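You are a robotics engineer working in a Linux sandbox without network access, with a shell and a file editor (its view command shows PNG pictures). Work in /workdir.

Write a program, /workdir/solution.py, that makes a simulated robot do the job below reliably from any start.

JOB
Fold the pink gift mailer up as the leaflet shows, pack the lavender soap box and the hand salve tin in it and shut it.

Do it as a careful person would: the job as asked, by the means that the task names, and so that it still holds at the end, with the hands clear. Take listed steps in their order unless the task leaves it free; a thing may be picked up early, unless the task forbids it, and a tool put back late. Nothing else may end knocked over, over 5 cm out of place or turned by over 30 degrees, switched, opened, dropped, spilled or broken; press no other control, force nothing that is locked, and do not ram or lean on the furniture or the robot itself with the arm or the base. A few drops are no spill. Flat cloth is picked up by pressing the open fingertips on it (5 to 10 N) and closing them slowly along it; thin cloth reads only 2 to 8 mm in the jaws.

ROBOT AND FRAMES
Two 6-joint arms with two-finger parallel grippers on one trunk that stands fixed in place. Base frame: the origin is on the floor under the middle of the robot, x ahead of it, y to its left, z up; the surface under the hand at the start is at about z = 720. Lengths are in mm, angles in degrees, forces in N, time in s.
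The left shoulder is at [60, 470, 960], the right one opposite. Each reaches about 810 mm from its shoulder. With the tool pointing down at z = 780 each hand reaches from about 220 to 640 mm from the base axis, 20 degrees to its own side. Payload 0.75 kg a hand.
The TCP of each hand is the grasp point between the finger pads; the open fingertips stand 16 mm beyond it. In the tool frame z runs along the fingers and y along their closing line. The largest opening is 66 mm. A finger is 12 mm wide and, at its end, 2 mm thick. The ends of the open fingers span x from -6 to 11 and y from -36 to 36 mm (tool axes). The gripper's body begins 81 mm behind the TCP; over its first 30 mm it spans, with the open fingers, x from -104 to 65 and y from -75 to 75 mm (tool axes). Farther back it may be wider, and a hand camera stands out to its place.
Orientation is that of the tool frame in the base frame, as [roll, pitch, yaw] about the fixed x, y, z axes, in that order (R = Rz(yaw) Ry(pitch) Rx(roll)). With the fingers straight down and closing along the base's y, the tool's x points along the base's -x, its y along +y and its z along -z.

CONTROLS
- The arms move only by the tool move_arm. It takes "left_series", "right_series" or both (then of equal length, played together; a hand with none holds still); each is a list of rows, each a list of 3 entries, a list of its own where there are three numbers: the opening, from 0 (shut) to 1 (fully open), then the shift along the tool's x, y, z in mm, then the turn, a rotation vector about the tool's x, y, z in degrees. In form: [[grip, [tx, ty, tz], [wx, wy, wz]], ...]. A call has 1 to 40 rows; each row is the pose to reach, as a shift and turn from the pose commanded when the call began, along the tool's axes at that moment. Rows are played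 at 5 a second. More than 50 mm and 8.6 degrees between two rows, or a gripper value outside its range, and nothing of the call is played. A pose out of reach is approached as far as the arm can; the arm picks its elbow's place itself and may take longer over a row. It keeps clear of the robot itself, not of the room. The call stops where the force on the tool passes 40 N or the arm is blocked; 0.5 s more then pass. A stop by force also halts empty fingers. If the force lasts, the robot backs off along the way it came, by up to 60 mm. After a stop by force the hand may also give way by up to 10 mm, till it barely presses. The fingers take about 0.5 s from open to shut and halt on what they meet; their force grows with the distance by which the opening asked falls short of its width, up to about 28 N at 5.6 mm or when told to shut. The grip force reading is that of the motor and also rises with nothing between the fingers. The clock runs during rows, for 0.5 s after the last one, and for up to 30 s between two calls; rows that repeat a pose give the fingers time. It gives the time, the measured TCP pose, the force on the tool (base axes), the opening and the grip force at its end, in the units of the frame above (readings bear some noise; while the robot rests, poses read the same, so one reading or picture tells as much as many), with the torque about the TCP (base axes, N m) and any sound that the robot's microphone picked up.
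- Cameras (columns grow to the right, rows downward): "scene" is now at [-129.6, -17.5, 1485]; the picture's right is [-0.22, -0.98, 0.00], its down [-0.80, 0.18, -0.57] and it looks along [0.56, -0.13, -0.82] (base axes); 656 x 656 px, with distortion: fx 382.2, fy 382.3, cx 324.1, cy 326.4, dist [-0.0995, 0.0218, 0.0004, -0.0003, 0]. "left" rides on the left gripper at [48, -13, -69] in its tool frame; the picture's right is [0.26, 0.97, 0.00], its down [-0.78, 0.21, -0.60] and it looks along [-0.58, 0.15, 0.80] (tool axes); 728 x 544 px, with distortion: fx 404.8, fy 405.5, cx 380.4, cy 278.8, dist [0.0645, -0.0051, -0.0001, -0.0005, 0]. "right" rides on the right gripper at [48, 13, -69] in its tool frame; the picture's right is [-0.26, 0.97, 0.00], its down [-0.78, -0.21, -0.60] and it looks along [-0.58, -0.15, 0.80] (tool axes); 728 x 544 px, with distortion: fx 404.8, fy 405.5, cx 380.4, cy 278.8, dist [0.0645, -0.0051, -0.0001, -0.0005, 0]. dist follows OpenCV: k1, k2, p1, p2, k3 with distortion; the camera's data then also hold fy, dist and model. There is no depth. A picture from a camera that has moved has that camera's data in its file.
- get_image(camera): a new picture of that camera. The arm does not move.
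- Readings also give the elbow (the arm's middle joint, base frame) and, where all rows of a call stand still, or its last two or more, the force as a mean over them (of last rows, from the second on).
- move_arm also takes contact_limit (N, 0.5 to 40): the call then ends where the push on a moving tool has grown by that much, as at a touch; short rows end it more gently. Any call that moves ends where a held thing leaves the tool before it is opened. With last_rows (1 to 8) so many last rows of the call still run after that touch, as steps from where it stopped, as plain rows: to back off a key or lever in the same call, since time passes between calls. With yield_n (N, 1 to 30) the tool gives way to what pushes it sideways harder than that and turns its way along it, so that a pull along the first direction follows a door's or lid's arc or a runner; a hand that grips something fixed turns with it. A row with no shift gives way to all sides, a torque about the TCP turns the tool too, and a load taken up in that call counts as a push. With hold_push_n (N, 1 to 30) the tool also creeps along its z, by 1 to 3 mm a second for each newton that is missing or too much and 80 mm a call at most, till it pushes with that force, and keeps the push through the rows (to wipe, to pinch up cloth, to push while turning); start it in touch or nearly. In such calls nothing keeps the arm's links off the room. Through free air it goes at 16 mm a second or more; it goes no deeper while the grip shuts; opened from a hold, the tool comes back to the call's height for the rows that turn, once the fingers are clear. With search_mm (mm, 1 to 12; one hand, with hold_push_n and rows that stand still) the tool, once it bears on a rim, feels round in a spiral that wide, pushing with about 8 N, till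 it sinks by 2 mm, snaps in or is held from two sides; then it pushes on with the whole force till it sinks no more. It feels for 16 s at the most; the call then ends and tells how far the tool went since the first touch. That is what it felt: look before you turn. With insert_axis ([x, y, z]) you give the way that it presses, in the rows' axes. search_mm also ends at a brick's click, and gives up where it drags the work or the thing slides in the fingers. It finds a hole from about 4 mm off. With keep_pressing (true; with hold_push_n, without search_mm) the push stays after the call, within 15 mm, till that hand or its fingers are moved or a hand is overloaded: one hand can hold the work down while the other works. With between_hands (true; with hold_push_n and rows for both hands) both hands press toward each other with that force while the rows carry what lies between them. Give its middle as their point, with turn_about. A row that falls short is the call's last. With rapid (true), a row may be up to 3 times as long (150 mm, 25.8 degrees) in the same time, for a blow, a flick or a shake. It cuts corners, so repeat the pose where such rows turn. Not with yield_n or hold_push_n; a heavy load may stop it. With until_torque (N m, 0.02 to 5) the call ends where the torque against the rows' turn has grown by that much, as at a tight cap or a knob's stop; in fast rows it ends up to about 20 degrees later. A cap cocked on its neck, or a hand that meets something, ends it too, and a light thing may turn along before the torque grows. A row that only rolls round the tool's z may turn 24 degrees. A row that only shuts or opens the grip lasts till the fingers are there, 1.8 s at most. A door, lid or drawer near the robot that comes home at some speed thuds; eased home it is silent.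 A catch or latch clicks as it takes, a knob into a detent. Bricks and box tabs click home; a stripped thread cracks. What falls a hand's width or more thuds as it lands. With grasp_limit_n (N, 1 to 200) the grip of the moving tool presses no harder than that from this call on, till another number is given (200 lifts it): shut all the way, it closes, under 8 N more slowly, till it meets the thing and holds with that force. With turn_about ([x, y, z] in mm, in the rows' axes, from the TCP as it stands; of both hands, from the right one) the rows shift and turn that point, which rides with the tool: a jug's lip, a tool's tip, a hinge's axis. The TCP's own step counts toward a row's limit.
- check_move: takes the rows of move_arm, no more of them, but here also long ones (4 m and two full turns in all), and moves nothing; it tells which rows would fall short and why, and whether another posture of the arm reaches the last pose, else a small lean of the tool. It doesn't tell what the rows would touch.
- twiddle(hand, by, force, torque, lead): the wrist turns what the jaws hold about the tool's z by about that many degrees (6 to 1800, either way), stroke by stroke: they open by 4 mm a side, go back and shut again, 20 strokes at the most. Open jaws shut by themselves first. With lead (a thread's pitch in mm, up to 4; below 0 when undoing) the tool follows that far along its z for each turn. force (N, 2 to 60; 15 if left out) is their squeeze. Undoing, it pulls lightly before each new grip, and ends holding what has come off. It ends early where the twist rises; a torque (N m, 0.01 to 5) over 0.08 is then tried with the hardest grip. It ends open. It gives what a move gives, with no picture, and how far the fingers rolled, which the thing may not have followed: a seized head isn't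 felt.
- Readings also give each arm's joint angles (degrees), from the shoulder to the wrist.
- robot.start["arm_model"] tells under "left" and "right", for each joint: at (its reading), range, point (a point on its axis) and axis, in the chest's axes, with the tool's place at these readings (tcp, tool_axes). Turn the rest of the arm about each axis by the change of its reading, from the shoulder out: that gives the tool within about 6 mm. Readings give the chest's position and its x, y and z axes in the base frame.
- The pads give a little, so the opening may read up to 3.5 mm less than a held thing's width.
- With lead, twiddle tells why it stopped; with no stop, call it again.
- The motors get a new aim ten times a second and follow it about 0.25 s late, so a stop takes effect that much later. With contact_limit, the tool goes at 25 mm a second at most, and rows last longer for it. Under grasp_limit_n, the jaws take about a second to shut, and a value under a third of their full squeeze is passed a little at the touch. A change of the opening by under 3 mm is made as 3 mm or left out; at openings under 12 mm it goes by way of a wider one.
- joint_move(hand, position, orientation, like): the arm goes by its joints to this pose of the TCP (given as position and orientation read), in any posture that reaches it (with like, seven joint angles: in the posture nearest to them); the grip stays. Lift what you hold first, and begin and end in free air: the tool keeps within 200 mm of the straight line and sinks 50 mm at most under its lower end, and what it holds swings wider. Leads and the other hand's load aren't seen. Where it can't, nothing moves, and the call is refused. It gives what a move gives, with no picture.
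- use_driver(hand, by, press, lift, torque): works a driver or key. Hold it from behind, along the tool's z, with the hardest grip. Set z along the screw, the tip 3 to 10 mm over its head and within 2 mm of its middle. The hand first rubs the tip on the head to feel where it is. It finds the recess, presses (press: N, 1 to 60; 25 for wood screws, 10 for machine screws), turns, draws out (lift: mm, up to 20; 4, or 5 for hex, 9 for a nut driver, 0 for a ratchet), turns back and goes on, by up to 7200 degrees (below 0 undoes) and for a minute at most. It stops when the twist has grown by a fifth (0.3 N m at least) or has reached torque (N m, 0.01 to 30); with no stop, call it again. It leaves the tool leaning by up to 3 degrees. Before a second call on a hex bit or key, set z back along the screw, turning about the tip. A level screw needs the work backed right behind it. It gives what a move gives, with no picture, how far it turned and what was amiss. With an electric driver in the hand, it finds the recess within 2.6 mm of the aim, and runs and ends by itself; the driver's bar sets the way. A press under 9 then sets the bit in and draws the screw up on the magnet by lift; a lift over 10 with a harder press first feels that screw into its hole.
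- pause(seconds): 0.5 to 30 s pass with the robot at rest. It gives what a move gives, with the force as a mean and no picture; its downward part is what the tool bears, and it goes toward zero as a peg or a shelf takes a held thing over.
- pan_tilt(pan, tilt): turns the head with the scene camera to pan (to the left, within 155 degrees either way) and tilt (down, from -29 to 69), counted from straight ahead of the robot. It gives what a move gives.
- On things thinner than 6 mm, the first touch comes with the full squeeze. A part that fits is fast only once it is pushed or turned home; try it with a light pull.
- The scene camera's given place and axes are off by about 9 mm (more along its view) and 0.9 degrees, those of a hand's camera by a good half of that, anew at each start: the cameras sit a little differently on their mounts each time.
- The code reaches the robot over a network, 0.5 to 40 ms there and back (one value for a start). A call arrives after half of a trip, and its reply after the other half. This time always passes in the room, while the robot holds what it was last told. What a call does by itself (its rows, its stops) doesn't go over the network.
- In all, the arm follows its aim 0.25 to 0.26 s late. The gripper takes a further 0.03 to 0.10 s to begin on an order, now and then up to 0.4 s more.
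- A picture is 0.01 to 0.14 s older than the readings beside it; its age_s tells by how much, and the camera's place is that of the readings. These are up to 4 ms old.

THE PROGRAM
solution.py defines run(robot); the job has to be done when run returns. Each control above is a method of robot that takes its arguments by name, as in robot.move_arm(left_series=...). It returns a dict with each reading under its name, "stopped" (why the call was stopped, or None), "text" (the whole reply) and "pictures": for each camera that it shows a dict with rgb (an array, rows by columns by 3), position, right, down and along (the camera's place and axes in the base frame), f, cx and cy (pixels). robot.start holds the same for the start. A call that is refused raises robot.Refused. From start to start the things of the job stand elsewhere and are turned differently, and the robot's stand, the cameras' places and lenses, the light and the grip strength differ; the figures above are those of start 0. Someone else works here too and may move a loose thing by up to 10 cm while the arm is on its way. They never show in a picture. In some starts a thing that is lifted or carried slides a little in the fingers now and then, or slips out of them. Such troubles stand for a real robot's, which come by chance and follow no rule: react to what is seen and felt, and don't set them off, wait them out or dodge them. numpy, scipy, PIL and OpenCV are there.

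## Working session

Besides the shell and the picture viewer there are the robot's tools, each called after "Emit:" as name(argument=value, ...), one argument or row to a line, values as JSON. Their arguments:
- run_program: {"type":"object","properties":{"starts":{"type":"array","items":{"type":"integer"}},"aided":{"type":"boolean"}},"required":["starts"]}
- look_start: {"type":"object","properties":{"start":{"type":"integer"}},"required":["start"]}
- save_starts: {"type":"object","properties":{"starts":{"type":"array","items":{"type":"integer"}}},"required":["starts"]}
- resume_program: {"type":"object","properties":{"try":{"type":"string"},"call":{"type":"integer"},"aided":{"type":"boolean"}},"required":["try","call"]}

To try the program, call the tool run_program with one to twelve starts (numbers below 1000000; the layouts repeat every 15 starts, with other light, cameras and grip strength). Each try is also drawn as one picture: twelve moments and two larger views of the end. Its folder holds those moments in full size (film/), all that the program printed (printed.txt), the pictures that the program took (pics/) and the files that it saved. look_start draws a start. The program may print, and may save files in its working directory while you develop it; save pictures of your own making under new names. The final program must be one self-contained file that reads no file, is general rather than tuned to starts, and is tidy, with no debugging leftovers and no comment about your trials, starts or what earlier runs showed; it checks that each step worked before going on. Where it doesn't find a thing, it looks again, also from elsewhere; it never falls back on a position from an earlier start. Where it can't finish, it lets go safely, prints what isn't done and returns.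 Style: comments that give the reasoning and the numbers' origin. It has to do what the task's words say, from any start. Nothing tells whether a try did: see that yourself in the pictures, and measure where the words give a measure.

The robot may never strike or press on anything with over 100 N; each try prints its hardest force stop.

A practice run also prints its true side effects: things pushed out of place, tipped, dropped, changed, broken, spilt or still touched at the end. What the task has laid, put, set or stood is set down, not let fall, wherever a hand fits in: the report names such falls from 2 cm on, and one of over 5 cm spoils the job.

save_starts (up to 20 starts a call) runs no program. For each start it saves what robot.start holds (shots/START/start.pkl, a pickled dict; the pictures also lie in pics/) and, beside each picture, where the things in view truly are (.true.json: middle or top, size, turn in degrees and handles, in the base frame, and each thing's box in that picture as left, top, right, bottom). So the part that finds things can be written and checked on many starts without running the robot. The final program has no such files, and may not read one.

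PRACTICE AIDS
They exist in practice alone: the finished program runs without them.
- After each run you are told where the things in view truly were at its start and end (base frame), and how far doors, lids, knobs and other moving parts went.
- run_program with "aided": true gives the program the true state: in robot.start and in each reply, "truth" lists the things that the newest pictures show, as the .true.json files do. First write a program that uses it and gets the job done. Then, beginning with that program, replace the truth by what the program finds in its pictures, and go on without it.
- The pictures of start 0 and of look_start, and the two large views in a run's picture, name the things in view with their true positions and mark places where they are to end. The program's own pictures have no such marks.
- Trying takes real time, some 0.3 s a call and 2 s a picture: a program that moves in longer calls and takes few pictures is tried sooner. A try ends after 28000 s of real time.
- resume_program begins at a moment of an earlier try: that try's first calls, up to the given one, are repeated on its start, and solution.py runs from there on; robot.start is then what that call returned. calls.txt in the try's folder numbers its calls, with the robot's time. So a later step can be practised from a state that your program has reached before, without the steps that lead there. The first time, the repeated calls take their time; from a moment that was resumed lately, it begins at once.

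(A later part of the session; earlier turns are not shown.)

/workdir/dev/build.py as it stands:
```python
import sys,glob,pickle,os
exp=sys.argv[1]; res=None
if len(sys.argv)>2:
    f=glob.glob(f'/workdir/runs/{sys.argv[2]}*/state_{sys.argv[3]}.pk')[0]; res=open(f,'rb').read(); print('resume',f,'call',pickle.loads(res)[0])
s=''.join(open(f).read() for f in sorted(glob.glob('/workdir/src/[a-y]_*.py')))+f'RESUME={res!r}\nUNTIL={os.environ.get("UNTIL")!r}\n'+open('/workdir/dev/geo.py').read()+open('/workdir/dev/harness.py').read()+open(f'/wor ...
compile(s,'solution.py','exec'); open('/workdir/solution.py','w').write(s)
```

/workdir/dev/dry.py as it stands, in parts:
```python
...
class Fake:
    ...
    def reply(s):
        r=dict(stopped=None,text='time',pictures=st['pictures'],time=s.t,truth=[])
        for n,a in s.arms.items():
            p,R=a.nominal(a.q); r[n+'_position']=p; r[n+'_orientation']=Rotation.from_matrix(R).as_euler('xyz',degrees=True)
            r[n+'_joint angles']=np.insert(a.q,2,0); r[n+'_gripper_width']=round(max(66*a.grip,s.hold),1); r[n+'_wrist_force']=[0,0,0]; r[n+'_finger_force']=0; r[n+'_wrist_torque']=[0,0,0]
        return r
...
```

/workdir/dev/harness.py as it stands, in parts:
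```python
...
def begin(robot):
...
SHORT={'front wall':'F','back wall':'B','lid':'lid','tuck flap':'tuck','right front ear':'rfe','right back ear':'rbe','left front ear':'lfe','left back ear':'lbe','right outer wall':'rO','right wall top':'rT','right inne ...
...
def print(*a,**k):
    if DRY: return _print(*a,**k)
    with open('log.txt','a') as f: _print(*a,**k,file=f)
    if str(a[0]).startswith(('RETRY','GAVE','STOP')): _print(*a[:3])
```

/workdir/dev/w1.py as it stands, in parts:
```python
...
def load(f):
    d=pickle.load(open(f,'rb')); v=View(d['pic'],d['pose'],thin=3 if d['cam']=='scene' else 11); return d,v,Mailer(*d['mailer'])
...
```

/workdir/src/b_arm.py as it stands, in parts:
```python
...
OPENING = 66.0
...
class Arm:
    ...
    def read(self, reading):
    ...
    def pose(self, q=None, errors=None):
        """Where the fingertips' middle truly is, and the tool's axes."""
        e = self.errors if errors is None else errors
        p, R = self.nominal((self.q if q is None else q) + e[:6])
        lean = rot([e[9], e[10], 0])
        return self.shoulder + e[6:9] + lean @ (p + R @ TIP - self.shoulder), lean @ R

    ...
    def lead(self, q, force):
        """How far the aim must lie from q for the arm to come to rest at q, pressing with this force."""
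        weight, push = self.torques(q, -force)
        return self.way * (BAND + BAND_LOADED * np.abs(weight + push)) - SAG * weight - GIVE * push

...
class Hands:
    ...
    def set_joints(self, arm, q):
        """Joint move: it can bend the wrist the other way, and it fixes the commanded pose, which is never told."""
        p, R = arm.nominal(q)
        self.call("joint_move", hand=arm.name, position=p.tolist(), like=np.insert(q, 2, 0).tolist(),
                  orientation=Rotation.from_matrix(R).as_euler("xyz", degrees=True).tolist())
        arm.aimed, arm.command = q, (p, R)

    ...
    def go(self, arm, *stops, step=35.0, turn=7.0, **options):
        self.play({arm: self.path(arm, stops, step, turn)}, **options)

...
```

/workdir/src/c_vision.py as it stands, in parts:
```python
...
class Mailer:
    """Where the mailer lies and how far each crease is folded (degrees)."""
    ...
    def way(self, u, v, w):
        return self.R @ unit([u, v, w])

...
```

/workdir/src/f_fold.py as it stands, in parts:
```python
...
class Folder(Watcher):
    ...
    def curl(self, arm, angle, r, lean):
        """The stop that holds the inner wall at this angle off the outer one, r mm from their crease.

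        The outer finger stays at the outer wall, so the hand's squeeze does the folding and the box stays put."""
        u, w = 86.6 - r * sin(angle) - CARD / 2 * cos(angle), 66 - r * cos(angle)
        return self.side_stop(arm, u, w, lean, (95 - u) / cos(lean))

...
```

```bash
cd /workdir && python3 - <<'E'
import pickle,glob
f=sorted(glob.glob('runs/098_start29/p2*_scene.pkl'))
print(f[:6])
d=pickle.load(open(f[0],'rb'))
for t in d['truth']: print(t)
E
grep -h -E "curl 22|squeezed: |slid|seated" runs/09[5-9]_*/log.txt | grep -v wing | sed -e 's/| r miss.*w /| w /; s/| l miss.*w /| w /; s/ f[-+].*//' | cut -c1-120 | head -150
```

```text
['runs/098_start29/p203_scene.pkl', 'runs/098_start29/p221_scene.pkl', 'runs/098_start29/p227_scene.pkl', 'runs/098_start29/p234_scene.pkl', 'runs/098_start29/p246_scene.pkl', 'runs/098_start29/p271_scene.pkl']
{'name': 'pink gift mailer', 'centre': [409.0, 12.0, 721.0], 'size': [186.0, 118.0, 3.0], 'yaw': -91.0, 'tilt': 0, 'foot_top_z': [720.0, 723.0]}
{'name': 'lavender soap box', 'centre': [314.0, -383.0, 733.0], 'size': [75.0, 50.0, 19.0], 'yaw': -86.0, 'tilt': 0, 'foot_top_z': [724.0, 743.0]}
{'name': 'pink gift mailer inside', 'top': [413.0, 12.0, 723.0], 'size': [142.0, 91.0], 'yaw': -91.0}
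{'name': 'hand salve tin', 'centre': [407.0, -383.0, 732.0], 'size': [49.0, 49.0, 17.0], 'yaw': -90.0, 'tilt': 0, 'foot_top_z': [724.0, 741.0]}
{'name': 'pink gift mailer right wall top', 'centre': [407.0, -78.0, 787.0], 'moves': 'turns', 'axis': [-1.0, 0.02, 0.0], 'pivot': [407.0, -81.0, 785.0], 'now': 54.8, 'shut_open': [90.0, 0.0]}
{'name': 'pink gift mailer left back ear', 'centre': [444.0, 110.0, 752.0], 'handles': [[425.0, 117.0, 748.0]], 'moves': 'turns', 'axis': [0.0, 0.0, 1.0], 'pivot': [469.0, 101.0, 754.0], 'now': 70.8, 'shut_open': [90.0, 0.0]}
{'name': 'pink gift mailer right outer wall', 'centre': [407.0, -81.0, 753.0], 'moves': 'turns', 'axis': [-1.0, 0.02, 0.0], 'pivot': [407.0, -81.0, 721.0], 'now': 90.3, 'shut_open': [90.0, 0.0]}
{'name': 'pink gift mailer right inner wall', 'centre': [408.0, -46.0, 798.0], 'handles': [[408.0, -24.0, 806.0]], 'moves': 'turns', 'axis': [-1.0, 0.02, 0.0], 'pivot': [407.0, -75.0, 788.0], 'now': 16.0, 'shut_open': [90.0, 0.0]}
{'name': 'pink gift mailer right back ear', 'centre': [440.0, -78.0, 752.0], 'handles': [[419.0, -78.0, 748.0]], 'moves': 'turns', 'axis': [0.0, 0.0, -1.0], 'pivot': [466.0, -78.0, 754.0], 'now': 89.8, 'shut_open': [90.0, 0.0]}
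{'name': 'pink gift mailer left front ear', 'centre': [378.0, 105.0, 751.0], 'handles': [[399.0, 107.0, 746.0]], 'moves': 'turns', 'axis': [-0.04, 0.0, -1.0], 'pivot': [352.0, 103.0, 754.0], 'now': 83.9, 'shut_open': [90.0, 0.0]}
{'name': 'pink gift mailer left outer wall', 'centre': [410.0, 137.0, 722.0], 'moves': 'turns', 'axis': [1.0, -0.02, 0.0], 'pivot': [410.0, 106.0, 721.0], 'now': 0.0, 'shut_open': [90.0, 0.0]}
{'name': 'pink gift mailer left wall top', 'centre': [411.0, 172.0, 722.0], 'moves': 'turns', 'axis': [1.0, -0.02, 0.0], 'pivot': [411.0, 169.0, 722.0], 'now': 0.4, 'shut_open': [90.0, 0.0]}
{'name': 'pink gift mailer right lid wing', 'centre': [467.0, -94.0, 843.0], 'handles': [[467.0, -117.0, 855.0]], 'moves': 'turns', 'axis': [-0.01, 0.0, -1.0], 'pivot': [467.0, -71.0, 840.0], 'now': 0.0, 'shut_open': [90.0, 0.0]}
{'name': 'pink gift mailer left lid wing', 'centre': [470.0, 117.0, 843.0], 'handles': [[470.0, 139.0, 855.0]], 'moves': 'turns', 'axis': [0.01, 0.0, 1.0], 'pivot': [470.0, 93.0, 840.0], 'now': 0.0, 'shut_open': [90.0, 0.0]}
{'name': 'pink gift mailer left inner wall', 'centre': [412.0, 206.0, 722.0], 'handles': [[412.0, 230.0, 722.0]], 'moves': 'turns', 'axis': [1.0, -0.02, 0.0], 'pivot': [411.0, 175.0, 722.0], 'now': 0.4, 'shut_open': [90.0, 0.0]}
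{'name': 'pink gift mailer back wall', 'centre': [468.0, 11.0, 753.0], 'moves': 'turns', 'axis': [-0.02, -1.0, 0.0], 'pivot': [468.0, 11.0, 721.0], 'now': 89.7, 'shut_open': [90.0, 0.0]}
[205] curl 22: F=91 lfe=84 lbe=73 rO=89 rT=92 rI=67 | off [ 0. -0.3] -0.3 | w 27
[210] squeezed: lfe=83 lbe=71 rO=90 rT=71 rI=109 | off [ 1.7 -2.3] -0.3 tilt 1 z 723.0 | w 8
[212] slid: rT=76 rI=104 | off [ 2.2 -3.3] -0.4 | w 9
[215] seated: rT=80 rI=99 | off [ 2. -3.3] -0.3 | w 0
RETRY 239 the fingers slid over the card's edge [('roll_side', 1369), ('start_side', 1280), ('nip', 1048), ('check', 57)
[280] curl 22: lO=90 lI=57 | off [2.2 1.4] -0.2 | w 29
[284] squeezed: B=89 lT=82 lI=99 | off [-0.6 -0.6] -0.9 | w 9
[286] slid: | off [-0.3 -0.7] -0.4 | w 9
[289] seated: lT=87 lI=92 | off [-0.3 -0.7] -0.4 | w 0
[205] curl 22: lfe=82 rO=90 rI=56 | off [1.7 0.8] 0.4 | w 28
[207] squeezed: lfe=84 rT=77 rI=104 lO=1 | off [ 3.3 -1.2] -0.3 tilt 1 z 724.0 | w 8
[209] slid: lfe=82 rT=81 rI=100 | off [ 3.7 -3. ] -0.6 | w 9
[212] seated: rT=87 rI=92 | off [ 4. -3.] -0.5 | w 0
[251] curl 22: lO=90 lI=59 | off [4.5 1.2] 0.1 | w 27
[255] squeezed: lT=77 lI=103 | off [-0.8 -0.7] -0.3 tilt 0 z 724.0 | w 8
[257] slid: B=89 lid=0 lT=81 lI=99 | off [-1.7 -0.8] 0.7 | w 9
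[260] seated: lT=82 lI=97 | off [-1.5 -0.8] 0.5 | w 0
[203] curl 22: rO=90 rI=56 | off [-0.6 -0. ] -0.2 | w 30
[207] squeezed: rT=81 rI=100 | off [ 1.5 -1.9] 0.2 | w 8
[209] slid: | off [ 1.7 -2.1] -0.3 | w 9
[212] seated: rT=85 rI=95 | off [ 1.7 -2.6] -0.0 | w 0
[251] curl 22: lO=90 lI=56 | off [3.3 5.5] -0.5 | w 29
[255] squeezed: lT=76 lI=104 | off [-1.1 4.4] -0.0 | w 8
[257] slid: lT=81 lI=99 | off [-2. 3.1] 0.3 | w 9
[260] seated: B=89 lT=86 lI=93 | off [-2. 4.1] 0.3 | w 0
[205] curl 22: F=91 lfe=84 rT=92 rI=63 | off [0.3 0.3] -0.2 | w 30
[207] squeezed: rO=90 rT=76 rI=104 lO=1 | off [ 1.7 -1.7] -0.7 tilt 1 z 723.0 | w 8
[209] slid: rT=80 rI=100 | off [ 1.7 -2.7] -0.9 | w 9
[212] seated: rT=85 rI=94 | off [ 1.7 -2.7] -0.9 | w 0
[251] curl 22: lO=90 lI=58 | off [3. 4.3] -0.8 | w 27
[255] squeezed: lT=75 lI=106 | off [-1.4 2.4] -0.4 tilt 1 z 724.0 | w 8
[257] slid: B=89 lid=-0 lT=80 lI=100 | off [-1.9 1.4] 0.1 | w 9
[260] seated: lT=83 lI=96 | off [-1.9 2.2] 0.3 | w 0
[200] curl 22: rO=90 rT=99 rI=56 | off [ 0.1 -0. ] -0.2 | w 28
[202] squeezed: rT=72 rI=108 lO=2 | off [ 4.1 -2.5] -0.2 tilt 2 z 724.0 | w 9
[204] slid: lbe=71 rT=81 rI=100 | off [ 4. -4.3] -0.6 | w 9
[207] seated: rI=98 | off [ 4.1 -4.2] -0.6 | w 0
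[246] curl 22: lO=90 lI=59 | off [2.9 1.4] -0.2 | w 28
[248] squeezed: lT=77 lI=103 | off [-0.9 -0.4] -0.4 tilt 1 z 728.0 | w 9
[250] slid: B=89 lT=80 lI=100 | off [-1.4 -1.4] 0.1 | w 9
[253] seated: lT=86 lI=93 | off [-1.3 -1.5] 0.1 | w 0
[200] curl 22: rO=90 rT=99 rI=56 | off [-0.5 -0.5] -0.3 | w 30
[204] squeezed: B=91 lbe=71 rT=67 rI=113 | off [ 1.8 -1.8] 0.1 | w 8
[206] slid: rT=80 rI=100 | off [ 1.8 -2. ] -0.1 | w 9
[209] seated: rI=99 | off [ 1.8 -2.5] -0.4 | w 0
[248] curl 22: lO=90 lI=57 | off [1.9 1.9] -0.4 | w 28
[252] squeezed: lT=74 lI=106 | off [-1.9 -1.3] -0.6 tilt 1 z 725.0 | w 8
[254] slid: B=89 lT=81 lI=100 | off [-2.1 -0.2] 0.3 | w 9
[257] seated: lT=84 lI=96 | off [-2.1 -0.2] 0.3 | w 0
[216] curl 22: F=91 B=86 lfe=84 lbe=72 rT=96 rI=61 | off [0.6 0.2] 0.3 | w 27
[220] squeezed: lfe=83 rO=90 rT=69 rI=111 | off [ 1.8 -1.9] -0.2 tilt 1 z 723.0 | w 8
[222] slid: rT=79 rI=101 | off [ 2.3 -3.4] -0.6 | w 9
[225] seated: rT=81 rI=98 | off [ 2.5 -3.6] -0.4 | w 0
[264] curl 22: lO=90 lI=56 | off [2.3 1.1] 0.1 | w 30
[268] squeezed: lT=73 lI=107 | off [-1.7 -2.1] -0.3 tilt 1 z 724.0 | w 8
[270] slid: lT=81 lI=100 | off [-2.4 -3. ] 0.6 | w 9
[273] seated: B=89 lT=86 lI=93 | off [-2.4 -2. ] 0.6 | w 0
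[203] curl 22: F=91 lfe=84 rT=90 rI=68 | off [-0.1 0.9] -0.0 | w 27
[207] squeezed: rT=70 rI=110 | off [ 1.8 -2.1] -0.7 | w 8
[209] slid: rT=80 rI=100 | off [ 2.2 -2.1] -0.7 | w 9
[212] seated: rT=81 rI=98 | off [ 2.2 -2.1] -0.7 | w 0
[251] curl 22: lO=90 lI=56 | off [4.4 4.5] 0.2 | w 29
[253] squeezed: lO=89 lT=79 lI=90 | off [-1. 2.5] -0.3 tilt 2 z 725.0 | w 16
[257] slid: B=89 lT=81 lI=99 | off [-2.3 2.5] 0.5 | w 10
[260] seated: lT=86 lI=94 | off [-2.3 2.5] 0.4 | w 0
[210] curl 22: F=91 rT=92 rI=66 | off [ 0.4 -0.6] -0.2 | w 27
[212] squeezed: lfe=84 rO=90 rT=70 rI=110 lO=2 | off [ 1.5 -2.3] -0.4 tilt 2 z 724.0 | w 8
[214] slid: lfe=82 rT=80 rI=100 | off [ 2.6 -4.1] -0.9 | w 9
[217] seated: | off [ 2.5 -4. ] -0.9 | w 0
[256] curl 22: lO=90 lI=56 | off [2.7 6.6] -0.4 | w 29
[258] squeezed: lT=79 lI=90 | off [-2.8 4.4] -0.4 tilt 3 z 726.0 | w 16
[264] slid: B=89 lT=80 lI=100 | off [-4.3 7.6] 0.7 | w 9
[267] seated: lT=88 lI=92 | off [-3.3 8.6] 0.7 | w 0
[203] curl 22: rO=90 rI=57 | off [0.2 0.7] 0.0 | w 28
[207] squeezed: rT=67 rI=113 | off [ 1.5 -1.5] -0.4 tilt 1 z 723.0 | w 8
[209] slid: lfe=83 rT=80 rI=100 | off [ 1.8 -2.2] -0.6 | w 9
[212] seated: rT=83 rI=97 | off [ 2.1 -2.2] -0.6 | w 0
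[251] curl 22: lO=90 lI=59 | off [4.6 3.5] -0.4 | w 27
[255] squeezed: F=89 lT=75 lI=106 | off [-0.8 3.4] 0.2 tilt 0 z 724.0 | w 8
[257] slid: B=89 lT=81 lI=99 | off [-2.3 2.3] 0.7 | w 9
[260] seated: lT=86 lI=93 | off [-2.1 3.4] 0.9 | w 0
[205] curl 22: rO=90 rT=99 rI=58 | off [-0.5 0. ] -0.2 | w 27
[207] squeezed: lbe=72 rT=77 rI=104 lO=2 | off [ 2.2 -2.3] -0.5 tilt 2 z 724.0 | w 8
[209] slid: lfe=80 rT=82 rI=99 | off [ 2.5 -4.3] -1.0 | w 9
[212] seated: rT=86 rI=93 | off [ 2.5 -4.3] -1.1 | w 0
[251] curl 22: lO=90 lI=56 | off [2.5 4.7] -0.9 | w 28
[253] squeezed: lT=75 lI=105 | off [-1.5 5.5] -0.7 tilt 0 z 727.0 | w 8
[255] slid: B=89 lT=81 lI=100 | off [-4.3 3.7] 0.4 | w 9
[258] seated: F=89 lT=86 lI=94 | off [-3.5 4.6] 0.2 | w 0
[208] curl 22: rO=90 rI=57 | off [-0.9 0.1] 0.0 | w 28
[210] squeezed: rT=77 rI=103 lO=1 | off [ 1.1 -2. ] -0.4 tilt 1 z 724.0 | w 8
[212] slid: F=89 rT=81 rI=99 | off [ 1.3 -3.5] -0.5 | w 9
[215] seated: rT=88 rI=91 | off [ 1.2 -3.4] -0.4 | w 0
[254] curl 22: lO=90 lI=57 | off [1.2 5.6] -0.8 | w 28
[258] squeezed: lT=76 lI=104 | off [-2.6 3.2] -0.8 tilt 1 z 724.0 | w 8
[260] slid: lT=81 lI=100 | off [-2.4 1.5] -0.2 | w 9
[263] seated: lT=86 lI=94 | off [-2.4 1.5] -0.2 | w 0
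[208] curl 22: F=91 B=91 lfe=87 lbe=72 rT=98 rI=58 | off [-0.6 0.9] 1.2 | w 29
[210] squeezed: lbe=70 rO=90 rT=70 rI=110 lO=2 | off [ 3.1 -0.9] 1.4 tilt 3 z 726.0 | w 8
[212] slid: lfe=85 lO=1 | off [ 2.9 -3.1] 0.7 | w 9
[215] seated: F=90 B=92 rbe=88 rO=51 rT=50 rI=69 | off [ 3.2 -2.8] 0.9 | w 0
[253] curl 22: B=90 lbe=78 rO=88 rT=66 rI=91 | off [-0.4 -1.4] -0.2 | w 29
[260] squeezed: lfe=82 lbe=77 rO=90 rT=69 rI=111 | off [ 1.3 -5.3] -1.4 tilt 1 z 723.0 | w 8
[262] slid: F=91 lfe=82 | off [ 1.5 -6.1] -1.6 | w 9
[265] seated: rbe=87 rO=50 rT=52 rI=68 | off [ 1.6 -6.3] -1.4 | w 0
[298] curl 22: rO=89 rT=2 rI=139 rW=17 | off [-1.5 -1.2] -0.1 | w 33
[300] squeezed: B=90 rO=90 rT=58 rI=121 rW=5 | off [ 0.3 -4.8] -1.2 | w 8
[302] slid: rbe=90 rT=60 rI=120 | off [ 0.4 -5.3] -1.0 | w 8
[305] seated: rbe=87 rO=48 rT=37 rI=84 | off [ 0.7 -5.8] -1.3 | w 0
[338] curl 22: rO=89 rT=52 rI=106 | off [-0.8 -0.5] 0.2 | w 29
[340] squeezed: rbe=90 rO=90 rT=59 rI=121 | off [ 1.6 -2. ] -0.2 tilt 2 z 724.0 | w 8
[342] slid: lfe=82 rT=61 rI=118 | off [ 1.8 -3.6] -0.5 | w 9
[345] seated: lid=-8 rbe=87 rO=48 rT=35 rI=86 | off [ 2.5 -4.2] -0.6 | w 0
[205] curl 22: F=91 lfe=85 lbe=72 rT=97 rI=60 | off [ 0.4 -0. ] 0.3 | w 27
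[209] squeezed: lfe=84 rO=90 rT=74 rI=106 lO=2 | off [ 2.7 -2.5] -0.3 tilt 2 z 725.0 | w 8
[211] slid 2: lfe=82 lbe=71 rT=81 rI=100 lO=1 | off [ 2.7 -3.7] -0.6 | w 9
[214] seated: rT=84 rI=96 | off [ 2.8 -3.7] -0.6 | w 0
[253] curl 22: lO=90 lI=59 | off [3.2 4.2] -0.1 | w 28
[257] squeezed: lT=73 lI=108 | off [0.4 3.2] -0.5 | w 8
[259] slid 2: lT=81 lI=99 | off [0.2 2.3] -0.3 | w 9
[262] seated: lT=87 lI=93 | off [0.7 3.1] -0.3 | w 0
```

```bash
cd /workdir && cat > dev/e55.py <<'E'
def run(robot):
    j=begin(robot); j.robot.n=212; arm=j.right
    j.mailer=Mailer(407.,16.5,-90.5,j.mailer.folds|{'front':88,'back':90,'right outer':90,'right top':70,'right inner':110,'right back ear':90,'right front ear':90})
    for a in j.arms:
        a.read(robot.start); a.grip=0.0; a.goal=a.pose(); a.push=np.zeros(3)
    for a in j.arms: j.set_joints(a,a.q+a.lead(a.q,np.zeros(3)))
    def S(tag):
        t=j.robot.truth; g=lambda k:(t[k]['now'],j.robot.n-t[k]['n']) if k in t else None
        print(tag,'clicks',j.clicks,'w',arm.width,'ff',j.reply['right_finger_force'],{v:g(k) for k,v in SHORT.items() if v in('F','B','rfe','rbe','rO','rT','rI')},t['pink gift mailer']['centre'],t['pink gift mailer']['tilt'])
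    j.go(j.left,(None,None,None,-6*Z)); S('resumed'); j.clicks=0
    for sq in 4,2.5,1.5,1:
        j.go(arm,(),(),(),(),grasp_limit_n=sq); S(f'limit {sq}')
        j.go(arm,(j.curl(arm,0,38,0)[0],None,None,0),(),step=4); S(f'  up')
        j.go(arm,(None,None,None,-1.4*sq*Z),(j.curl(arm,0,47,0)[0],),(),step=4); S(f'  down')
        if j.clicks: break
    j.go(arm, (None, None, None, 0), (None, None, 1.0), (), (arm.goal[0] + j.mailer.way(-arm.side, 0, 4) * 80,), grasp_limit_n=200); S('left it')
E
python3 dev/build.py e55 098_start29 lears
```

```text
resume /workdir/runs/098_start29/state_lears.pk call 164
```

Emit:
resume_program(
  try="runs/098_start29",
  call=212,
  aided=true,
)

```text
start 29: the program ran to its end; ended at 495 s after 16 calls; force stops 0; side effects: gift mailer left back ear is still touched; picture: runs/101_start29/film.png
truly, at the start (base frame, mm): pink gift mailer middle [345.0, -11.0, 721.0], turned -117.0 degrees; lavender soap box middle [314.0, -383.0, 733.0], turned -86.0 degrees; pink gift mailer inside top [349.0, -12.0, 723.0], turned -117.0 degrees; hand salve tin middle [407.0, -383.0, 732.0], turned -90.0 degrees; pink gift mailer front wall middle [265.0, 31.0, 721.0], turned to 0.0 degrees (shut 90.0, open 0.0); pink gift mailer right outer wall middle [288.0, -122.0, 721.0], turned to -0.0 degrees (shut 90.0, open 0.0); pink gift mailer right wall top middle [272.0, -153.0, 721.0], turned to 0.0 degrees (shut 90.0, open 0.0); pink gift mailer back wall middle [426.0, -52.0, 721.0], turned to -0.0 degrees (shut 90.0, open 0.0); pink gift mailer right back ear middle [371.0, -155.0, 721.0], turned to 0.0 degrees (shut 90.0, open 0.0); pink gift mailer right inner wall middle [256.0, -183.0, 721.0], turned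 to 0.0 degrees (shut 90.0, open 0.0); pink gift mailer left front ear middle [319.0, 134.0, 721.0], turned to -0.0 degrees (shut 90.0, open 0.0); pink gift mailer left outer wall middle [402.0, 101.0, 721.0], turned to -0.0 degrees (shut 90.0, open 0.0); bamboo gift tray middle [359.0, -383.0, 725.0], turned -90.0 degrees; pink gift mailer left back ear middle [478.0, 52.0, 721.0], turned to 0.0 degrees (shut 90.0, open 0.0); pink gift mailer left wall top middle [418.0, 132.0, 721.0], turned to 0.0 degrees (shut 90.0, open 0.0); pink gift mailer lid middle [505.0, -93.0, 721.0], turned to -0.0 degrees (shut 90.0, open 0.0)
truly, at the end (base frame, mm): pink gift mailer middle [408.0, 10.0, 722.0], turned -88.0 degrees; lavender soap box middle [314.0, -383.0, 733.0], turned -86.0 degrees; pink gift mailer inside top [412.0, 10.0, 723.0], turned -88.0 degrees; hand salve tin middle [407.0, -383.0, 732.0], turned -90.0 degrees; pink gift mailer left back ear middle [439.0, 110.0, 751.0], turned to 67.9 degrees (shut 90.0, open 0.0); pink gift mailer left outer wall middle [404.0, 135.0, 722.0], turned to 0.8 degrees (shut 90.0, open 0.0); pink gift mailer left front ear middle [372.0, 101.0, 752.0], turned to 84.0 degrees (shut 90.0, open 0.0); pink gift mailer right inner wall middle [410.0, -91.0, 784.0], turned to 64.7 degrees (shut 90.0, open 0.0); pink gift mailer right lid wing middle [467.0, -94.0, 843.0], turned to 0.0 degrees (shut 90.0, open 0.0); pink gift mailer right wall top middle [411.0, -122.0, 774.0], turned to 52.0 degrees (shut 90.0, open 0.0); pink gift mailer left wall top middle [403.0, 169.0, 722.0], turned to 0.4 degrees (shut 90.0, open 0.0); pink gift mailer left lid wing middle [461.0, 117.0, 843.0], turned to 0.0 degrees (shut 90.0, open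 0.0); pink gift mailer right outer wall middle [411.0, -103.0, 746.0], turned to 51.1 degrees (shut 90.0, open 0.0); pink gift mailer left inner wall middle [402.0, 204.0, 723.0], turned to 0.4 degrees (shut 90.0, open 0.0); pink gift mailer back wall middle [466.0, 11.0, 753.0], turned to 91.4 degrees (shut 90.0, open 0.0); pink gift mailer lid middle [464.0, 11.0, 842.0], turned to -0.2 degrees (shut 90.0, open 0.0)
truly, parts that move: pink gift mailer front wall turns from 90 (shut) to 0 (open) degrees: 0 at the start, 0 to 0 on the way, 0 at the end; pink gift mailer right outer wall turns from 90 (shut) to 0 (open) degrees: -0 at the start, -0 to 90 on the way, 51.1 at the end; pink gift mailer right wall top turns from 90 (shut) to 0 (open) degrees: 0 at the start, 0 to 69.7 on the way, 52 at the end; pink gift mailer back wall turns from 90 (shut) to 0 (open) degrees: -0 at the start, -0 to 91.4 on the way, 91.4 at the end; pink gift mailer right back ear turns from 90 (shut) to 0 (open) degrees: 0 at the start, 0 to 0 on the way, 0 at the end; pink gift mailer right inner wall turns from 90 (shut) to 0 (open) degrees: 0 at the start, 0 to 110.5 on the way, 64.7 at the end; pink gift mailer left front ear turns from 90 (shut) to 0 (open) degrees: -0 at the start, -0 to 86.1 on the way, 84 at the end; pink gift mailer left outer wall turns from 90 (shut) to 0 (open) degrees: -0 at the start, -0 to 2.9 on the way, 0.8 at the end
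```

```bash
cd /workdir && cat runs/101_start29/log.txt | cut -c1-260
```

```text
resumed clicks 0 w 9.0 ff 6.7 {'F': None, 'B': (91.3, 0), 'rfe': (89.6, 0), 'rbe': None, 'rO': (90.0, 0), 'rT': (69.7, 0), 'rI': (110.3, 0)} [406.0, 10.0, 722.0] 0
limit 4 clicks 0 w 9.0 ff 3.8 {'F': None, 'B': (91.3, 0), 'rfe': (89.6, 0), 'rbe': None, 'rO': (90.0, 0), 'rT': (69.7, 0), 'rI': (110.4, 0)} [406.0, 10.0, 722.0] 0
  up clicks 0 w 9.3 ff 3.9 {'F': None, 'B': (91.3, 0), 'rfe': (89.6, 0), 'rbe': None, 'rO': (90.0, 0), 'rT': (69.6, 0), 'rI': (110.4, 0)} [406.0, 10.0, 726.0] 3
  down clicks 0 w 9.3 ff 3.6 {'F': None, 'B': (91.3, 0), 'rfe': (89.6, 0), 'rbe': None, 'rO': (90.0, 0), 'rT': (69.6, 0), 'rI': (110.4, 0)} [407.0, 10.0, 721.0] 0
limit 2.5 clicks 0 w 9.3 ff 3.7 {'F': None, 'B': (91.3, 0), 'rfe': (89.6, 0), 'rbe': None, 'rO': (90.0, 0), 'rT': (69.6, 0), 'rI': (110.4, 0)} [407.0, 10.0, 721.0] 0
  up clicks 0 w 9.3 ff 4.6 {'F': None, 'B': (91.3, 0), 'rfe': (89.6, 0), 'rbe': None, 'rO': (90.0, 0), 'rT': (69.5, 0), 'rI': (110.5, 0)} [407.0, 9.0, 726.0] 3
  down clicks 0 w 9.3 ff 3.3 {'F': None, 'B': (91.3, 0), 'rfe': (89.6, 0), 'rbe': None, 'rO': (90.0, 0), 'rT': (69.5, 0), 'rI': (110.5, 0)} [406.0, 10.0, 721.0] 0
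limit 1.5 clicks 0 w 9.3 ff 3.3 {'F': None, 'B': (91.3, 0), 'rfe': (89.6, 0), 'rbe': None, 'rO': (90.0, 0), 'rT': (69.5, 0), 'rI': (110.5, 0)} [406.0, 10.0, 721.0] 0
  up clicks 0 w 9.6 ff 3.4 {'F': None, 'B': (91.3, 0), 'rfe': (89.6, 0), 'rbe': None, 'rO': (90.0, 0), 'rT': (69.5, 0), 'rI': (110.5, 0)} [407.0, 9.0, 727.0] 3
  down clicks 0 w 9.3 ff 1.7 {'F': None, 'B': (91.3, 0), 'rfe': (89.6, 0), 'rbe': None, 'rO': (90.0, 0), 'rT': (69.5, 0), 'rI': (110.5, 0)} [406.0, 9.0, 721.0] 0
limit 1 clicks 0 w 9.6 ff 2.0 {'F': None, 'B': (91.3, 0), 'rfe': (89.6, 0), 'rbe': None, 'rO': (90.0, 0), 'rT': (69.5, 0), 'rI': (110.5, 0)} [406.0, 9.0, 721.0] 0
  up clicks 0 w 9.6 ff 3.3 {'F': None, 'B': (91.3, 0), 'rfe': (89.6, 0), 'rbe': None, 'rO': (90.0, 0), 'rT': (69.5, 0), 'rI': (110.5, 0)} [407.0, 9.0, 727.0] 3
  down clicks 0 w 9.3 ff 2.7 {'F': None, 'B': (91.3, 0), 'rfe': (89.6, 0), 'rbe': None, 'rO': (90.0, 0), 'rT': (69.5, 0), 'rI': (110.5, 0)} [407.0, 10.0, 722.0] 0
left it clicks 0 w 66.1 ff 0.0 {'F': None, 'B': (91.4, 0), 'rfe': (86.5, 0), 'rbe': None, 'rO': (51.1, 0), 'rT': (52.0, 0), 'rI': (64.7, 0)} [408.0, 10.0, 722.0] 0
```

```bash
cd /workdir && cat > dev/e55.py <<'E'
def run(robot):
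    j=begin(robot); j.robot.n=212; arm=j.right
    j.mailer=Mailer(407.,16.5,-90.5,j.mailer.folds|{'front':88,'back':90,'right outer':90,'right top':70,'right inner':110,'right back ear':90,'right front ear':90})
    for a in j.arms:
        a.read(robot.start); a.grip=0.0; a.goal=a.pose(); a.push=np.zeros(3)
    for a in j.arms: j.set_joints(a,a.q+a.lead(a.q,np.zeros(3)))
    def S(tag):
        t=j.robot.truth; g=lambda k:(t[k]['now'],j.robot.n-t[k]['n']) if k in t else None
        print(tag,'clicks',j.clicks,'w',arm.width,'ff',j.reply['right_finger_force'],{v:g(k) for k,v in SHORT.items() if v in('F','B','rfe','rbe','rO','rT','rI')},t['pink gift mailer']['centre'],t['pink gift mailer']['tilt'])
    j.go(j.left,(None,None,None,-6*Z)); S('resumed'); j.clicks=0
    j.go(arm,(None,None,None,-9*Z),(),(),grasp_limit_n=4)
    for k in range(4):
        j.go(j.left,(j.left.goal[0]+j.mailer.way(0,1,1)*1.5,None,None,0),()); S(f'left back {k}')
        if j.clicks: break
    if not j.clicks:
        j.go(arm,(j.curl(arm,0,38,0)[0],None,None,0),(),step=4); S(f'  up')
        j.go(arm,(),(),(),grasp_limit_n=7)
        j.go(arm,(None,None,None,-9*Z),(j.curl(arm,0,47,0)[0],),(),step=4); S(f'  down')
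    j.go(arm, (None, None, None, 0), (None, None, 1.0), (), (arm.goal[0] + j.mailer.way(-arm.side, 0, 4) * 80,), grasp_limit_n=200); S('left it')
E
python3 dev/build.py e55 098_start29 lears; grep -h -E "DONE the (front|back) wall" runs/0[89]*/log.txt | sed -e 's/.*wall: //; s/ .*//' | sort | uniq -c
```

```text
resume /workdir/runs/098_start29/state_lears.pk call 164
      9 B=82
      2 B=83
      2 B=84
      9 F=1
      1 F=83
      1 F=87
     13 F=88
      6 F=89
```

Emit:
resume_program(
  try="runs/098_start29",
  call=212,
  aided=true,
)

```text
start 29: the program ran to its end; ended at 486 s after 12 calls; force stops 0; side effects: gift mailer left back ear is still touched; picture: runs/102_start29/film.png
truly, at the start (base frame, mm): pink gift mailer middle [345.0, -11.0, 721.0], turned -117.0 degrees; lavender soap box middle [314.0, -383.0, 733.0], turned -86.0 degrees; pink gift mailer inside top [349.0, -12.0, 723.0], turned -117.0 degrees; hand salve tin middle [407.0, -383.0, 732.0], turned -90.0 degrees; pink gift mailer front wall middle [265.0, 31.0, 721.0], turned to 0.0 degrees (shut 90.0, open 0.0); pink gift mailer right outer wall middle [288.0, -122.0, 721.0], turned to -0.0 degrees (shut 90.0, open 0.0); pink gift mailer right wall top middle [272.0, -153.0, 721.0], turned to 0.0 degrees (shut 90.0, open 0.0); pink gift mailer back wall middle [426.0, -52.0, 721.0], turned to -0.0 degrees (shut 90.0, open 0.0); pink gift mailer right back ear middle [371.0, -155.0, 721.0], turned to 0.0 degrees (shut 90.0, open 0.0); pink gift mailer right inner wall middle [256.0, -183.0, 721.0], turned to 0.0 degrees (shut 90.0, open 0.0); pink gift mailer left front ear middle [319.0, 134.0, 721.0], turned to -0.0 degrees (shut 90.0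, open 0.0); pink gift mailer left outer wall middle [402.0, 101.0, 721.0], turned to -0.0 degrees (shut 90.0, open 0.0); bamboo gift tray middle [359.0, -383.0, 725.0], turned -90.0 degrees; pink gift mailer left back ear middle [478.0, 52.0, 721.0], turned to 0.0 degrees (shut 90.0, open 0.0); pink gift mailer left wall top middle [418.0, 132.0, 721.0], turned to 0.0 degrees (shut 90.0, open 0.0); pink gift mailer lid middle [505.0, -93.0, 721.0], turned to -0.0 degrees (shut 90.0, open 0.0)
truly, at the end (base frame, mm): pink gift mailer middle [412.0, 7.0, 723.0], turned -88.0 degrees; lavender soap box middle [314.0, -383.0, 733.0], turned -86.0 degrees; pink gift mailer inside top [416.0, 7.0, 725.0], turned -88.0 degrees; hand salve tin middle [407.0, -383.0, 732.0], turned -90.0 degrees; pink gift mailer left back ear middle [445.0, 107.0, 756.0], turned to 67.8 degrees (shut 90.0, open 0.0); pink gift mailer right inner wall middle [415.0, -95.0, 784.0], turned to 64.4 degrees (shut 90.0, open 0.0); pink gift mailer left outer wall middle [408.0, 132.0, 726.0], turned to 0.6 degrees (shut 90.0, open 0.0); pink gift mailer left front ear middle [376.0, 98.0, 755.0], turned to 83.9 degrees (shut 90.0, open 0.0); pink gift mailer right lid wing middle [478.0, -99.0, 843.0], turned to 0.0 degrees (shut 90.0, open 0.0); pink gift mailer right wall top middle [416.0, -126.0, 773.0], turned to 52.3 degrees (shut 90.0, open 0.0); pink gift mailer left wall top middle [407.0, 166.0, 727.0], turned to 0.5 degrees (shut 90.0, open 0.0); pink gift mailer left lid wing middle [472.0, 112.0, 847.0], turned to 0.0 degrees (shut 90.0, open 0.0); pink gift mailer right outer wall middle [416.0, -107.0, 746.0], turned to 51.0 degrees (shut 90.0, open 0.0); pink gift mailer left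 inner wall middle [406.0, 201.0, 729.0], turned to 0.4 degrees (shut 90.0, open 0.0); pink gift mailer back wall middle [472.0, 8.0, 755.0], turned to 88.0 degrees (shut 90.0, open 0.0); pink gift mailer lid middle [475.0, 6.0, 844.0], turned to 0.0 degrees (shut 90.0, open 0.0)
truly, parts that move: pink gift mailer front wall turns from 90 (shut) to 0 (open) degrees: 0 at the start, 0 to 0 on the way, 0 at the end; pink gift mailer right outer wall turns from 90 (shut) to 0 (open) degrees: -0 at the start, -0 to 90 on the way, 51 at the end; pink gift mailer right wall top turns from 90 (shut) to 0 (open) degrees: 0 at the start, 0 to 69.7 on the way, 52.3 at the end; pink gift mailer back wall turns from 90 (shut) to 0 (open) degrees: -0 at the start, -0 to 91.3 on the way, 88 at the end; pink gift mailer right back ear turns from 90 (shut) to 0 (open) degrees: 0 at the start, 0 to 0 on the way, 0 at the end; pink gift mailer right inner wall turns from 90 (shut) to 0 (open) degrees: 0 at the start, 0 to 110.5 on the way, 64.4 at the end; pink gift mailer left front ear turns from 90 (shut) to 0 (open) degrees: -0 at the start, -0 to 89 on the way, 83.9 at the end; pink gift mailer left outer wall turns from 90 (shut) to 0 (open) degrees: -0 at the start, -0 to 0.8 on the way, 0.6 at the end
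```

```bash
cd /workdir && cat runs/102_start29/log.txt | cut -c1-260
```

```text
resumed clicks 0 w 9.0 ff 6.7 {'F': None, 'B': (91.3, 0), 'rfe': (89.6, 0), 'rbe': None, 'rO': (90.0, 0), 'rT': (69.7, 0), 'rI': (110.3, 0)} [406.0, 10.0, 722.0] 0
left back 0 clicks 0 w 9.3 ff 3.7 {'F': None, 'B': (91.3, 0), 'rfe': (89.6, 0), 'rbe': None, 'rO': (90.0, 0), 'rT': (69.7, 0), 'rI': (110.4, 0)} [405.0, 10.0, 722.0] 0
left back 1 clicks 0 w 9.3 ff 3.1 {'F': None, 'B': (91.3, 0), 'rfe': (89.6, 0), 'rbe': None, 'rO': (90.0, 0), 'rT': (69.7, 0), 'rI': (110.4, 0)} [406.0, 10.0, 722.0] 0
left back 2 clicks 0 w 9.0 ff 3.2 {'F': None, 'B': (91.3, 0), 'rfe': (89.6, 0), 'rbe': None, 'rO': (90.0, 0), 'rT': (69.7, 0), 'rI': (110.4, 0)} [406.0, 10.0, 723.0] 1
left back 3 clicks 0 w 9.0 ff 4.0 {'F': None, 'B': (91.3, 0), 'rfe': (89.6, 0), 'rbe': None, 'rO': (90.0, 0), 'rT': (69.7, 0), 'rI': (110.4, 0)} [407.0, 10.0, 723.0] 1
  up clicks 0 w 9.3 ff 3.3 {'F': None, 'B': (91.3, 0), 'rfe': (89.6, 0), 'rbe': None, 'rO': (90.0, 0), 'rT': (69.6, 0), 'rI': (110.4, 0)} [409.0, 10.0, 729.0] 2
  down clicks 0 w 9.0 ff 7.6 {'F': None, 'B': (91.3, 0), 'rfe': (89.6, 0), 'rbe': None, 'rO': (90.0, 0), 'rT': (69.6, 0), 'rI': (110.4, 0)} [408.0, 11.0, 724.0] 2
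left it clicks 0 w 65.8 ff 0.1 {'F': None, 'B': (88.0, 0), 'rfe': (86.5, 0), 'rbe': None, 'rO': (51.0, 0), 'rT': (52.3, 0), 'rI': (64.4, 0)} [412.0, 7.0, 723.0] 1
```

```bash
cd /workdir && python3 - <<'E'
s=open('dev/e55.py').read()
a=s.index("    j.go(arm,(None,None,None,-9*Z),(),(),grasp_limit_n=4)"); b=s.index("    j.go(arm, (None, None, None, 0), (None, None, 1.0)")
s=s[:a]+'''    j.go(arm,(None,None,18/OPENING,0),(j.curl(arm,0,44,0)[0],),grasp_limit_n=200); S('opened')
    for k in range(4):
        j.go(j.left,(j.left.goal[0]+j.mailer.way(0,1,1)*1.5,None,None,0),()); S(f'left back {k}')
        if j.robot.truth['back wall']['now']<89.5: break
    j.go(arm,(j.curl(arm,0,36,0)[0],None,0.0),(),()); S('squeezed')
    j.go(arm,(),(),(),grasp_limit_n=7)
    j.go(arm,(None,None,None,-9*Z),(j.curl(arm,0,46,0)[0],),(),step=4); S(f'  down')
    j.go(arm, (None, None, None, 0), (None, None, 13/OPENING), (), grasp_limit_n=200); S('eased')
'''
open('dev/e55.py','w').write(s)
E
python3 dev/build.py e55 098_start29 lears
```

```text
resume /workdir/runs/098_start29/state_lears.pk call 164
```

Emit:
resume_program(
  try="runs/098_start29",
  call=212,
  aided=true,
)

```text
start 29: the program ran to its end; ended at 485 s after 12 calls; force stops 0; side effects: gift mailer left back ear is still touched; picture: runs/103_start29/film.png
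truly, at the start (base frame, mm): pink gift mailer middle [345.0, -11.0, 721.0], turned -117.0 degrees; lavender soap box middle [314.0, -383.0, 733.0], turned -86.0 degrees; pink gift mailer inside top [349.0, -12.0, 723.0], turned -117.0 degrees; hand salve tin middle [407.0, -383.0, 732.0], turned -90.0 degrees; pink gift mailer front wall middle [265.0, 31.0, 721.0], turned to 0.0 degrees (shut 90.0, open 0.0); pink gift mailer right outer wall middle [288.0, -122.0, 721.0], turned to -0.0 degrees (shut 90.0, open 0.0); pink gift mailer right wall top middle [272.0, -153.0, 721.0], turned to 0.0 degrees (shut 90.0, open 0.0); pink gift mailer back wall middle [426.0, -52.0, 721.0], turned to -0.0 degrees (shut 90.0, open 0.0); pink gift mailer right back ear middle [371.0, -155.0, 721.0], turned to 0.0 degrees (shut 90.0, open 0.0); pink gift mailer right inner wall middle [256.0, -183.0, 721.0], turned to 0.0 degrees (shut 90.0, open 0.0); pink gift mailer left front ear middle [319.0, 134.0, 721.0], turned to -0.0 degrees (shut 90.0, open 0.0); pink gift mailer left outer wall middle [402.0, 101.0, 721.0], turned to -0.0 degrees (shut 90.0, open 0.0); bamboo gift tray middle [359.0, -383.0, 725.0], turned -90.0 degrees; pink gift mailer left back ear middle [478.0, 52.0, 721.0], turned to 0.0 degrees (shut 90.0, open 0.0); pink gift mailer left wall top middle [418.0, 132.0, 721.0], turned to 0.0 degrees (shut 90.0, open 0.0); pink gift mailer lid middle [505.0, -93.0, 721.0], turned to -0.0 degrees (shut 90.0, open 0.0)
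truly, at the end (base frame, mm): pink gift mailer middle [411.0, 11.0, 724.0], turned -91.0 degrees; lavender soap box middle [314.0, -383.0, 733.0], turned -86.0 degrees; pink gift mailer inside top [415.0, 11.0, 726.0], turned -91.0 degrees; hand salve tin middle [407.0, -383.0, 732.0], turned -90.0 degrees; pink gift mailer right inner wall middle [409.0, -76.0, 757.0], turned to 104.5 degrees (shut 90.0, open 0.0); pink gift mailer right outer wall middle [409.0, -83.0, 754.0], turned to 89.8 degrees (shut 90.0, open 0.0); pink gift mailer left back ear middle [446.0, 109.0, 757.0], turned to 70.9 degrees (shut 90.0, open 0.0); pink gift mailer right wall top middle [408.0, -80.0, 787.0], turned to 74.6 degrees (shut 90.0, open 0.0); pink gift mailer right front ear middle [376.0, -79.0, 752.0], turned to 89.5 degrees (shut 90.0, open 0.0); pink gift mailer left front ear middle [378.0, 103.0, 755.0], turned to 85.0 degrees (shut 90.0, open 0.0); pink gift mailer left outer wall middle [412.0, 136.0, 727.0], turned to 0.8 degrees (shut 90.0, open 0.0); pink gift mailer left wall top middle [413.0, 171.0, 728.0], turned to 0.4 degrees (shut 90.0, open 0.0); pink gift mailer left lid wing middle [470.0, 113.0, 848.0], turned to 0.0 degrees (shut 90.0, open 0.0); pink gift mailer left inner wall middle [413.0, 205.0, 730.0], turned to 0.4 degrees (shut 90.0, open 0.0); pink gift mailer back wall middle [469.0, 10.0, 757.0], turned to 89.4 degrees (shut 90.0, open 0.0); pink gift mailer right lid wing middle [467.0, -97.0, 845.0], turned to 0.0 degrees (shut 90.0, open 0.0)
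truly, parts that move: pink gift mailer front wall turns from 90 (shut) to 0 (open) degrees: 0 at the start, 0 to 0 on the way, 0 at the end; pink gift mailer right outer wall turns from 90 (shut) to 0 (open) degrees: -0 at the start, -0 to 90.3 on the way, 89.8 at the end; pink gift mailer right wall top turns from 90 (shut) to 0 (open) degrees: 0 at the start, 0 to 74.6 on the way, 74.6 at the end; pink gift mailer back wall turns from 90 (shut) to 0 (open) degrees: -0 at the start, -0 to 91.3 on the way, 89.4 at the end; pink gift mailer right back ear turns from 90 (shut) to 0 (open) degrees: 0 at the start, 0 to 0 on the way, 0 at the end; pink gift mailer right inner wall turns from 90 (shut) to 0 (open) degrees: 0 at the start, 0 to 110.4 on the way, 104.5 at the end; pink gift mailer left front ear turns from 90 (shut) to 0 (open) degrees: -0 at the start, -0 to 88.2 on the way, 85 at the end; pink gift mailer left outer wall turns from 90 (shut) to 0 (open) degrees: -0 at the start, -0 to 1.2 on the way, 0.8 at the end
```

```bash
cd /workdir && cat runs/103_start29/log.txt | cut -c1-260
```

```text
resumed clicks 0 w 9.0 ff 6.7 {'F': None, 'B': (91.3, 0), 'rfe': (89.6, 0), 'rbe': None, 'rO': (90.0, 0), 'rT': (69.7, 0), 'rI': (110.4, 0)} [406.0, 10.0, 722.0] 0
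opened clicks 0 w 18.0 ff 0.1 {'F': None, 'B': (91.3, 0), 'rfe': (89.5, 0), 'rbe': None, 'rO': (89.3, 0), 'rT': (70.0, 0), 'rI': (100.4, 0)} [406.0, 10.0, 723.0] 1
left back 0 clicks 0 w 18.0 ff 0.7 {'F': None, 'B': (91.3, 0), 'rfe': (89.5, 0), 'rbe': None, 'rO': (89.2, 0), 'rT': (70.0, 0), 'rI': (99.5, 0)} [406.0, 10.0, 723.0] 1
left back 1 clicks 0 w 18.3 ff 1.1 {'F': None, 'B': (91.3, 0), 'rfe': (89.5, 0), 'rbe': None, 'rO': (89.2, 0), 'rT': (70.4, 0), 'rI': (98.8, 0)} [408.0, 9.0, 724.0] 1
left back 2 clicks 0 w 18.3 ff 1.1 {'F': None, 'B': (91.3, 0), 'rfe': (89.5, 0), 'rbe': None, 'rO': (89.2, 0), 'rT': (70.6, 0), 'rI': (98.6, 0)} [409.0, 9.0, 725.0] 1
left back 3 clicks 0 w 18.3 ff 0.5 {'F': None, 'B': (91.3, 0), 'rfe': (89.5, 0), 'rbe': None, 'rO': (89.2, 0), 'rT': (70.7, 0), 'rI': (98.5, 0)} [409.0, 9.0, 725.0] 0
squeezed clicks 0 w 8.4 ff 20.6 {'F': None, 'B': (90.8, 0), 'rfe': (89.6, 0), 'rbe': None, 'rO': (90.0, 0), 'rT': (69.9, 0), 'rI': (110.2, 0)} [411.0, 11.0, 729.0] 1
  down clicks 0 w 8.4 ff 20.8 {'F': None, 'B': (90.7, 0), 'rfe': (89.8, 0), 'rbe': None, 'rO': (90.3, 0), 'rT': (72.9, 0), 'rI': (107.3, 0)} [409.0, 11.0, 724.0] 2
eased clicks 0 w 13.6 ff 0.0 {'F': None, 'B': (89.4, 0), 'rfe': (89.5, 0), 'rbe': None, 'rO': (89.8, 0), 'rT': (74.6, 0), 'rI': (104.5, 0)} [411.0, 11.0, 724.0] 2
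```

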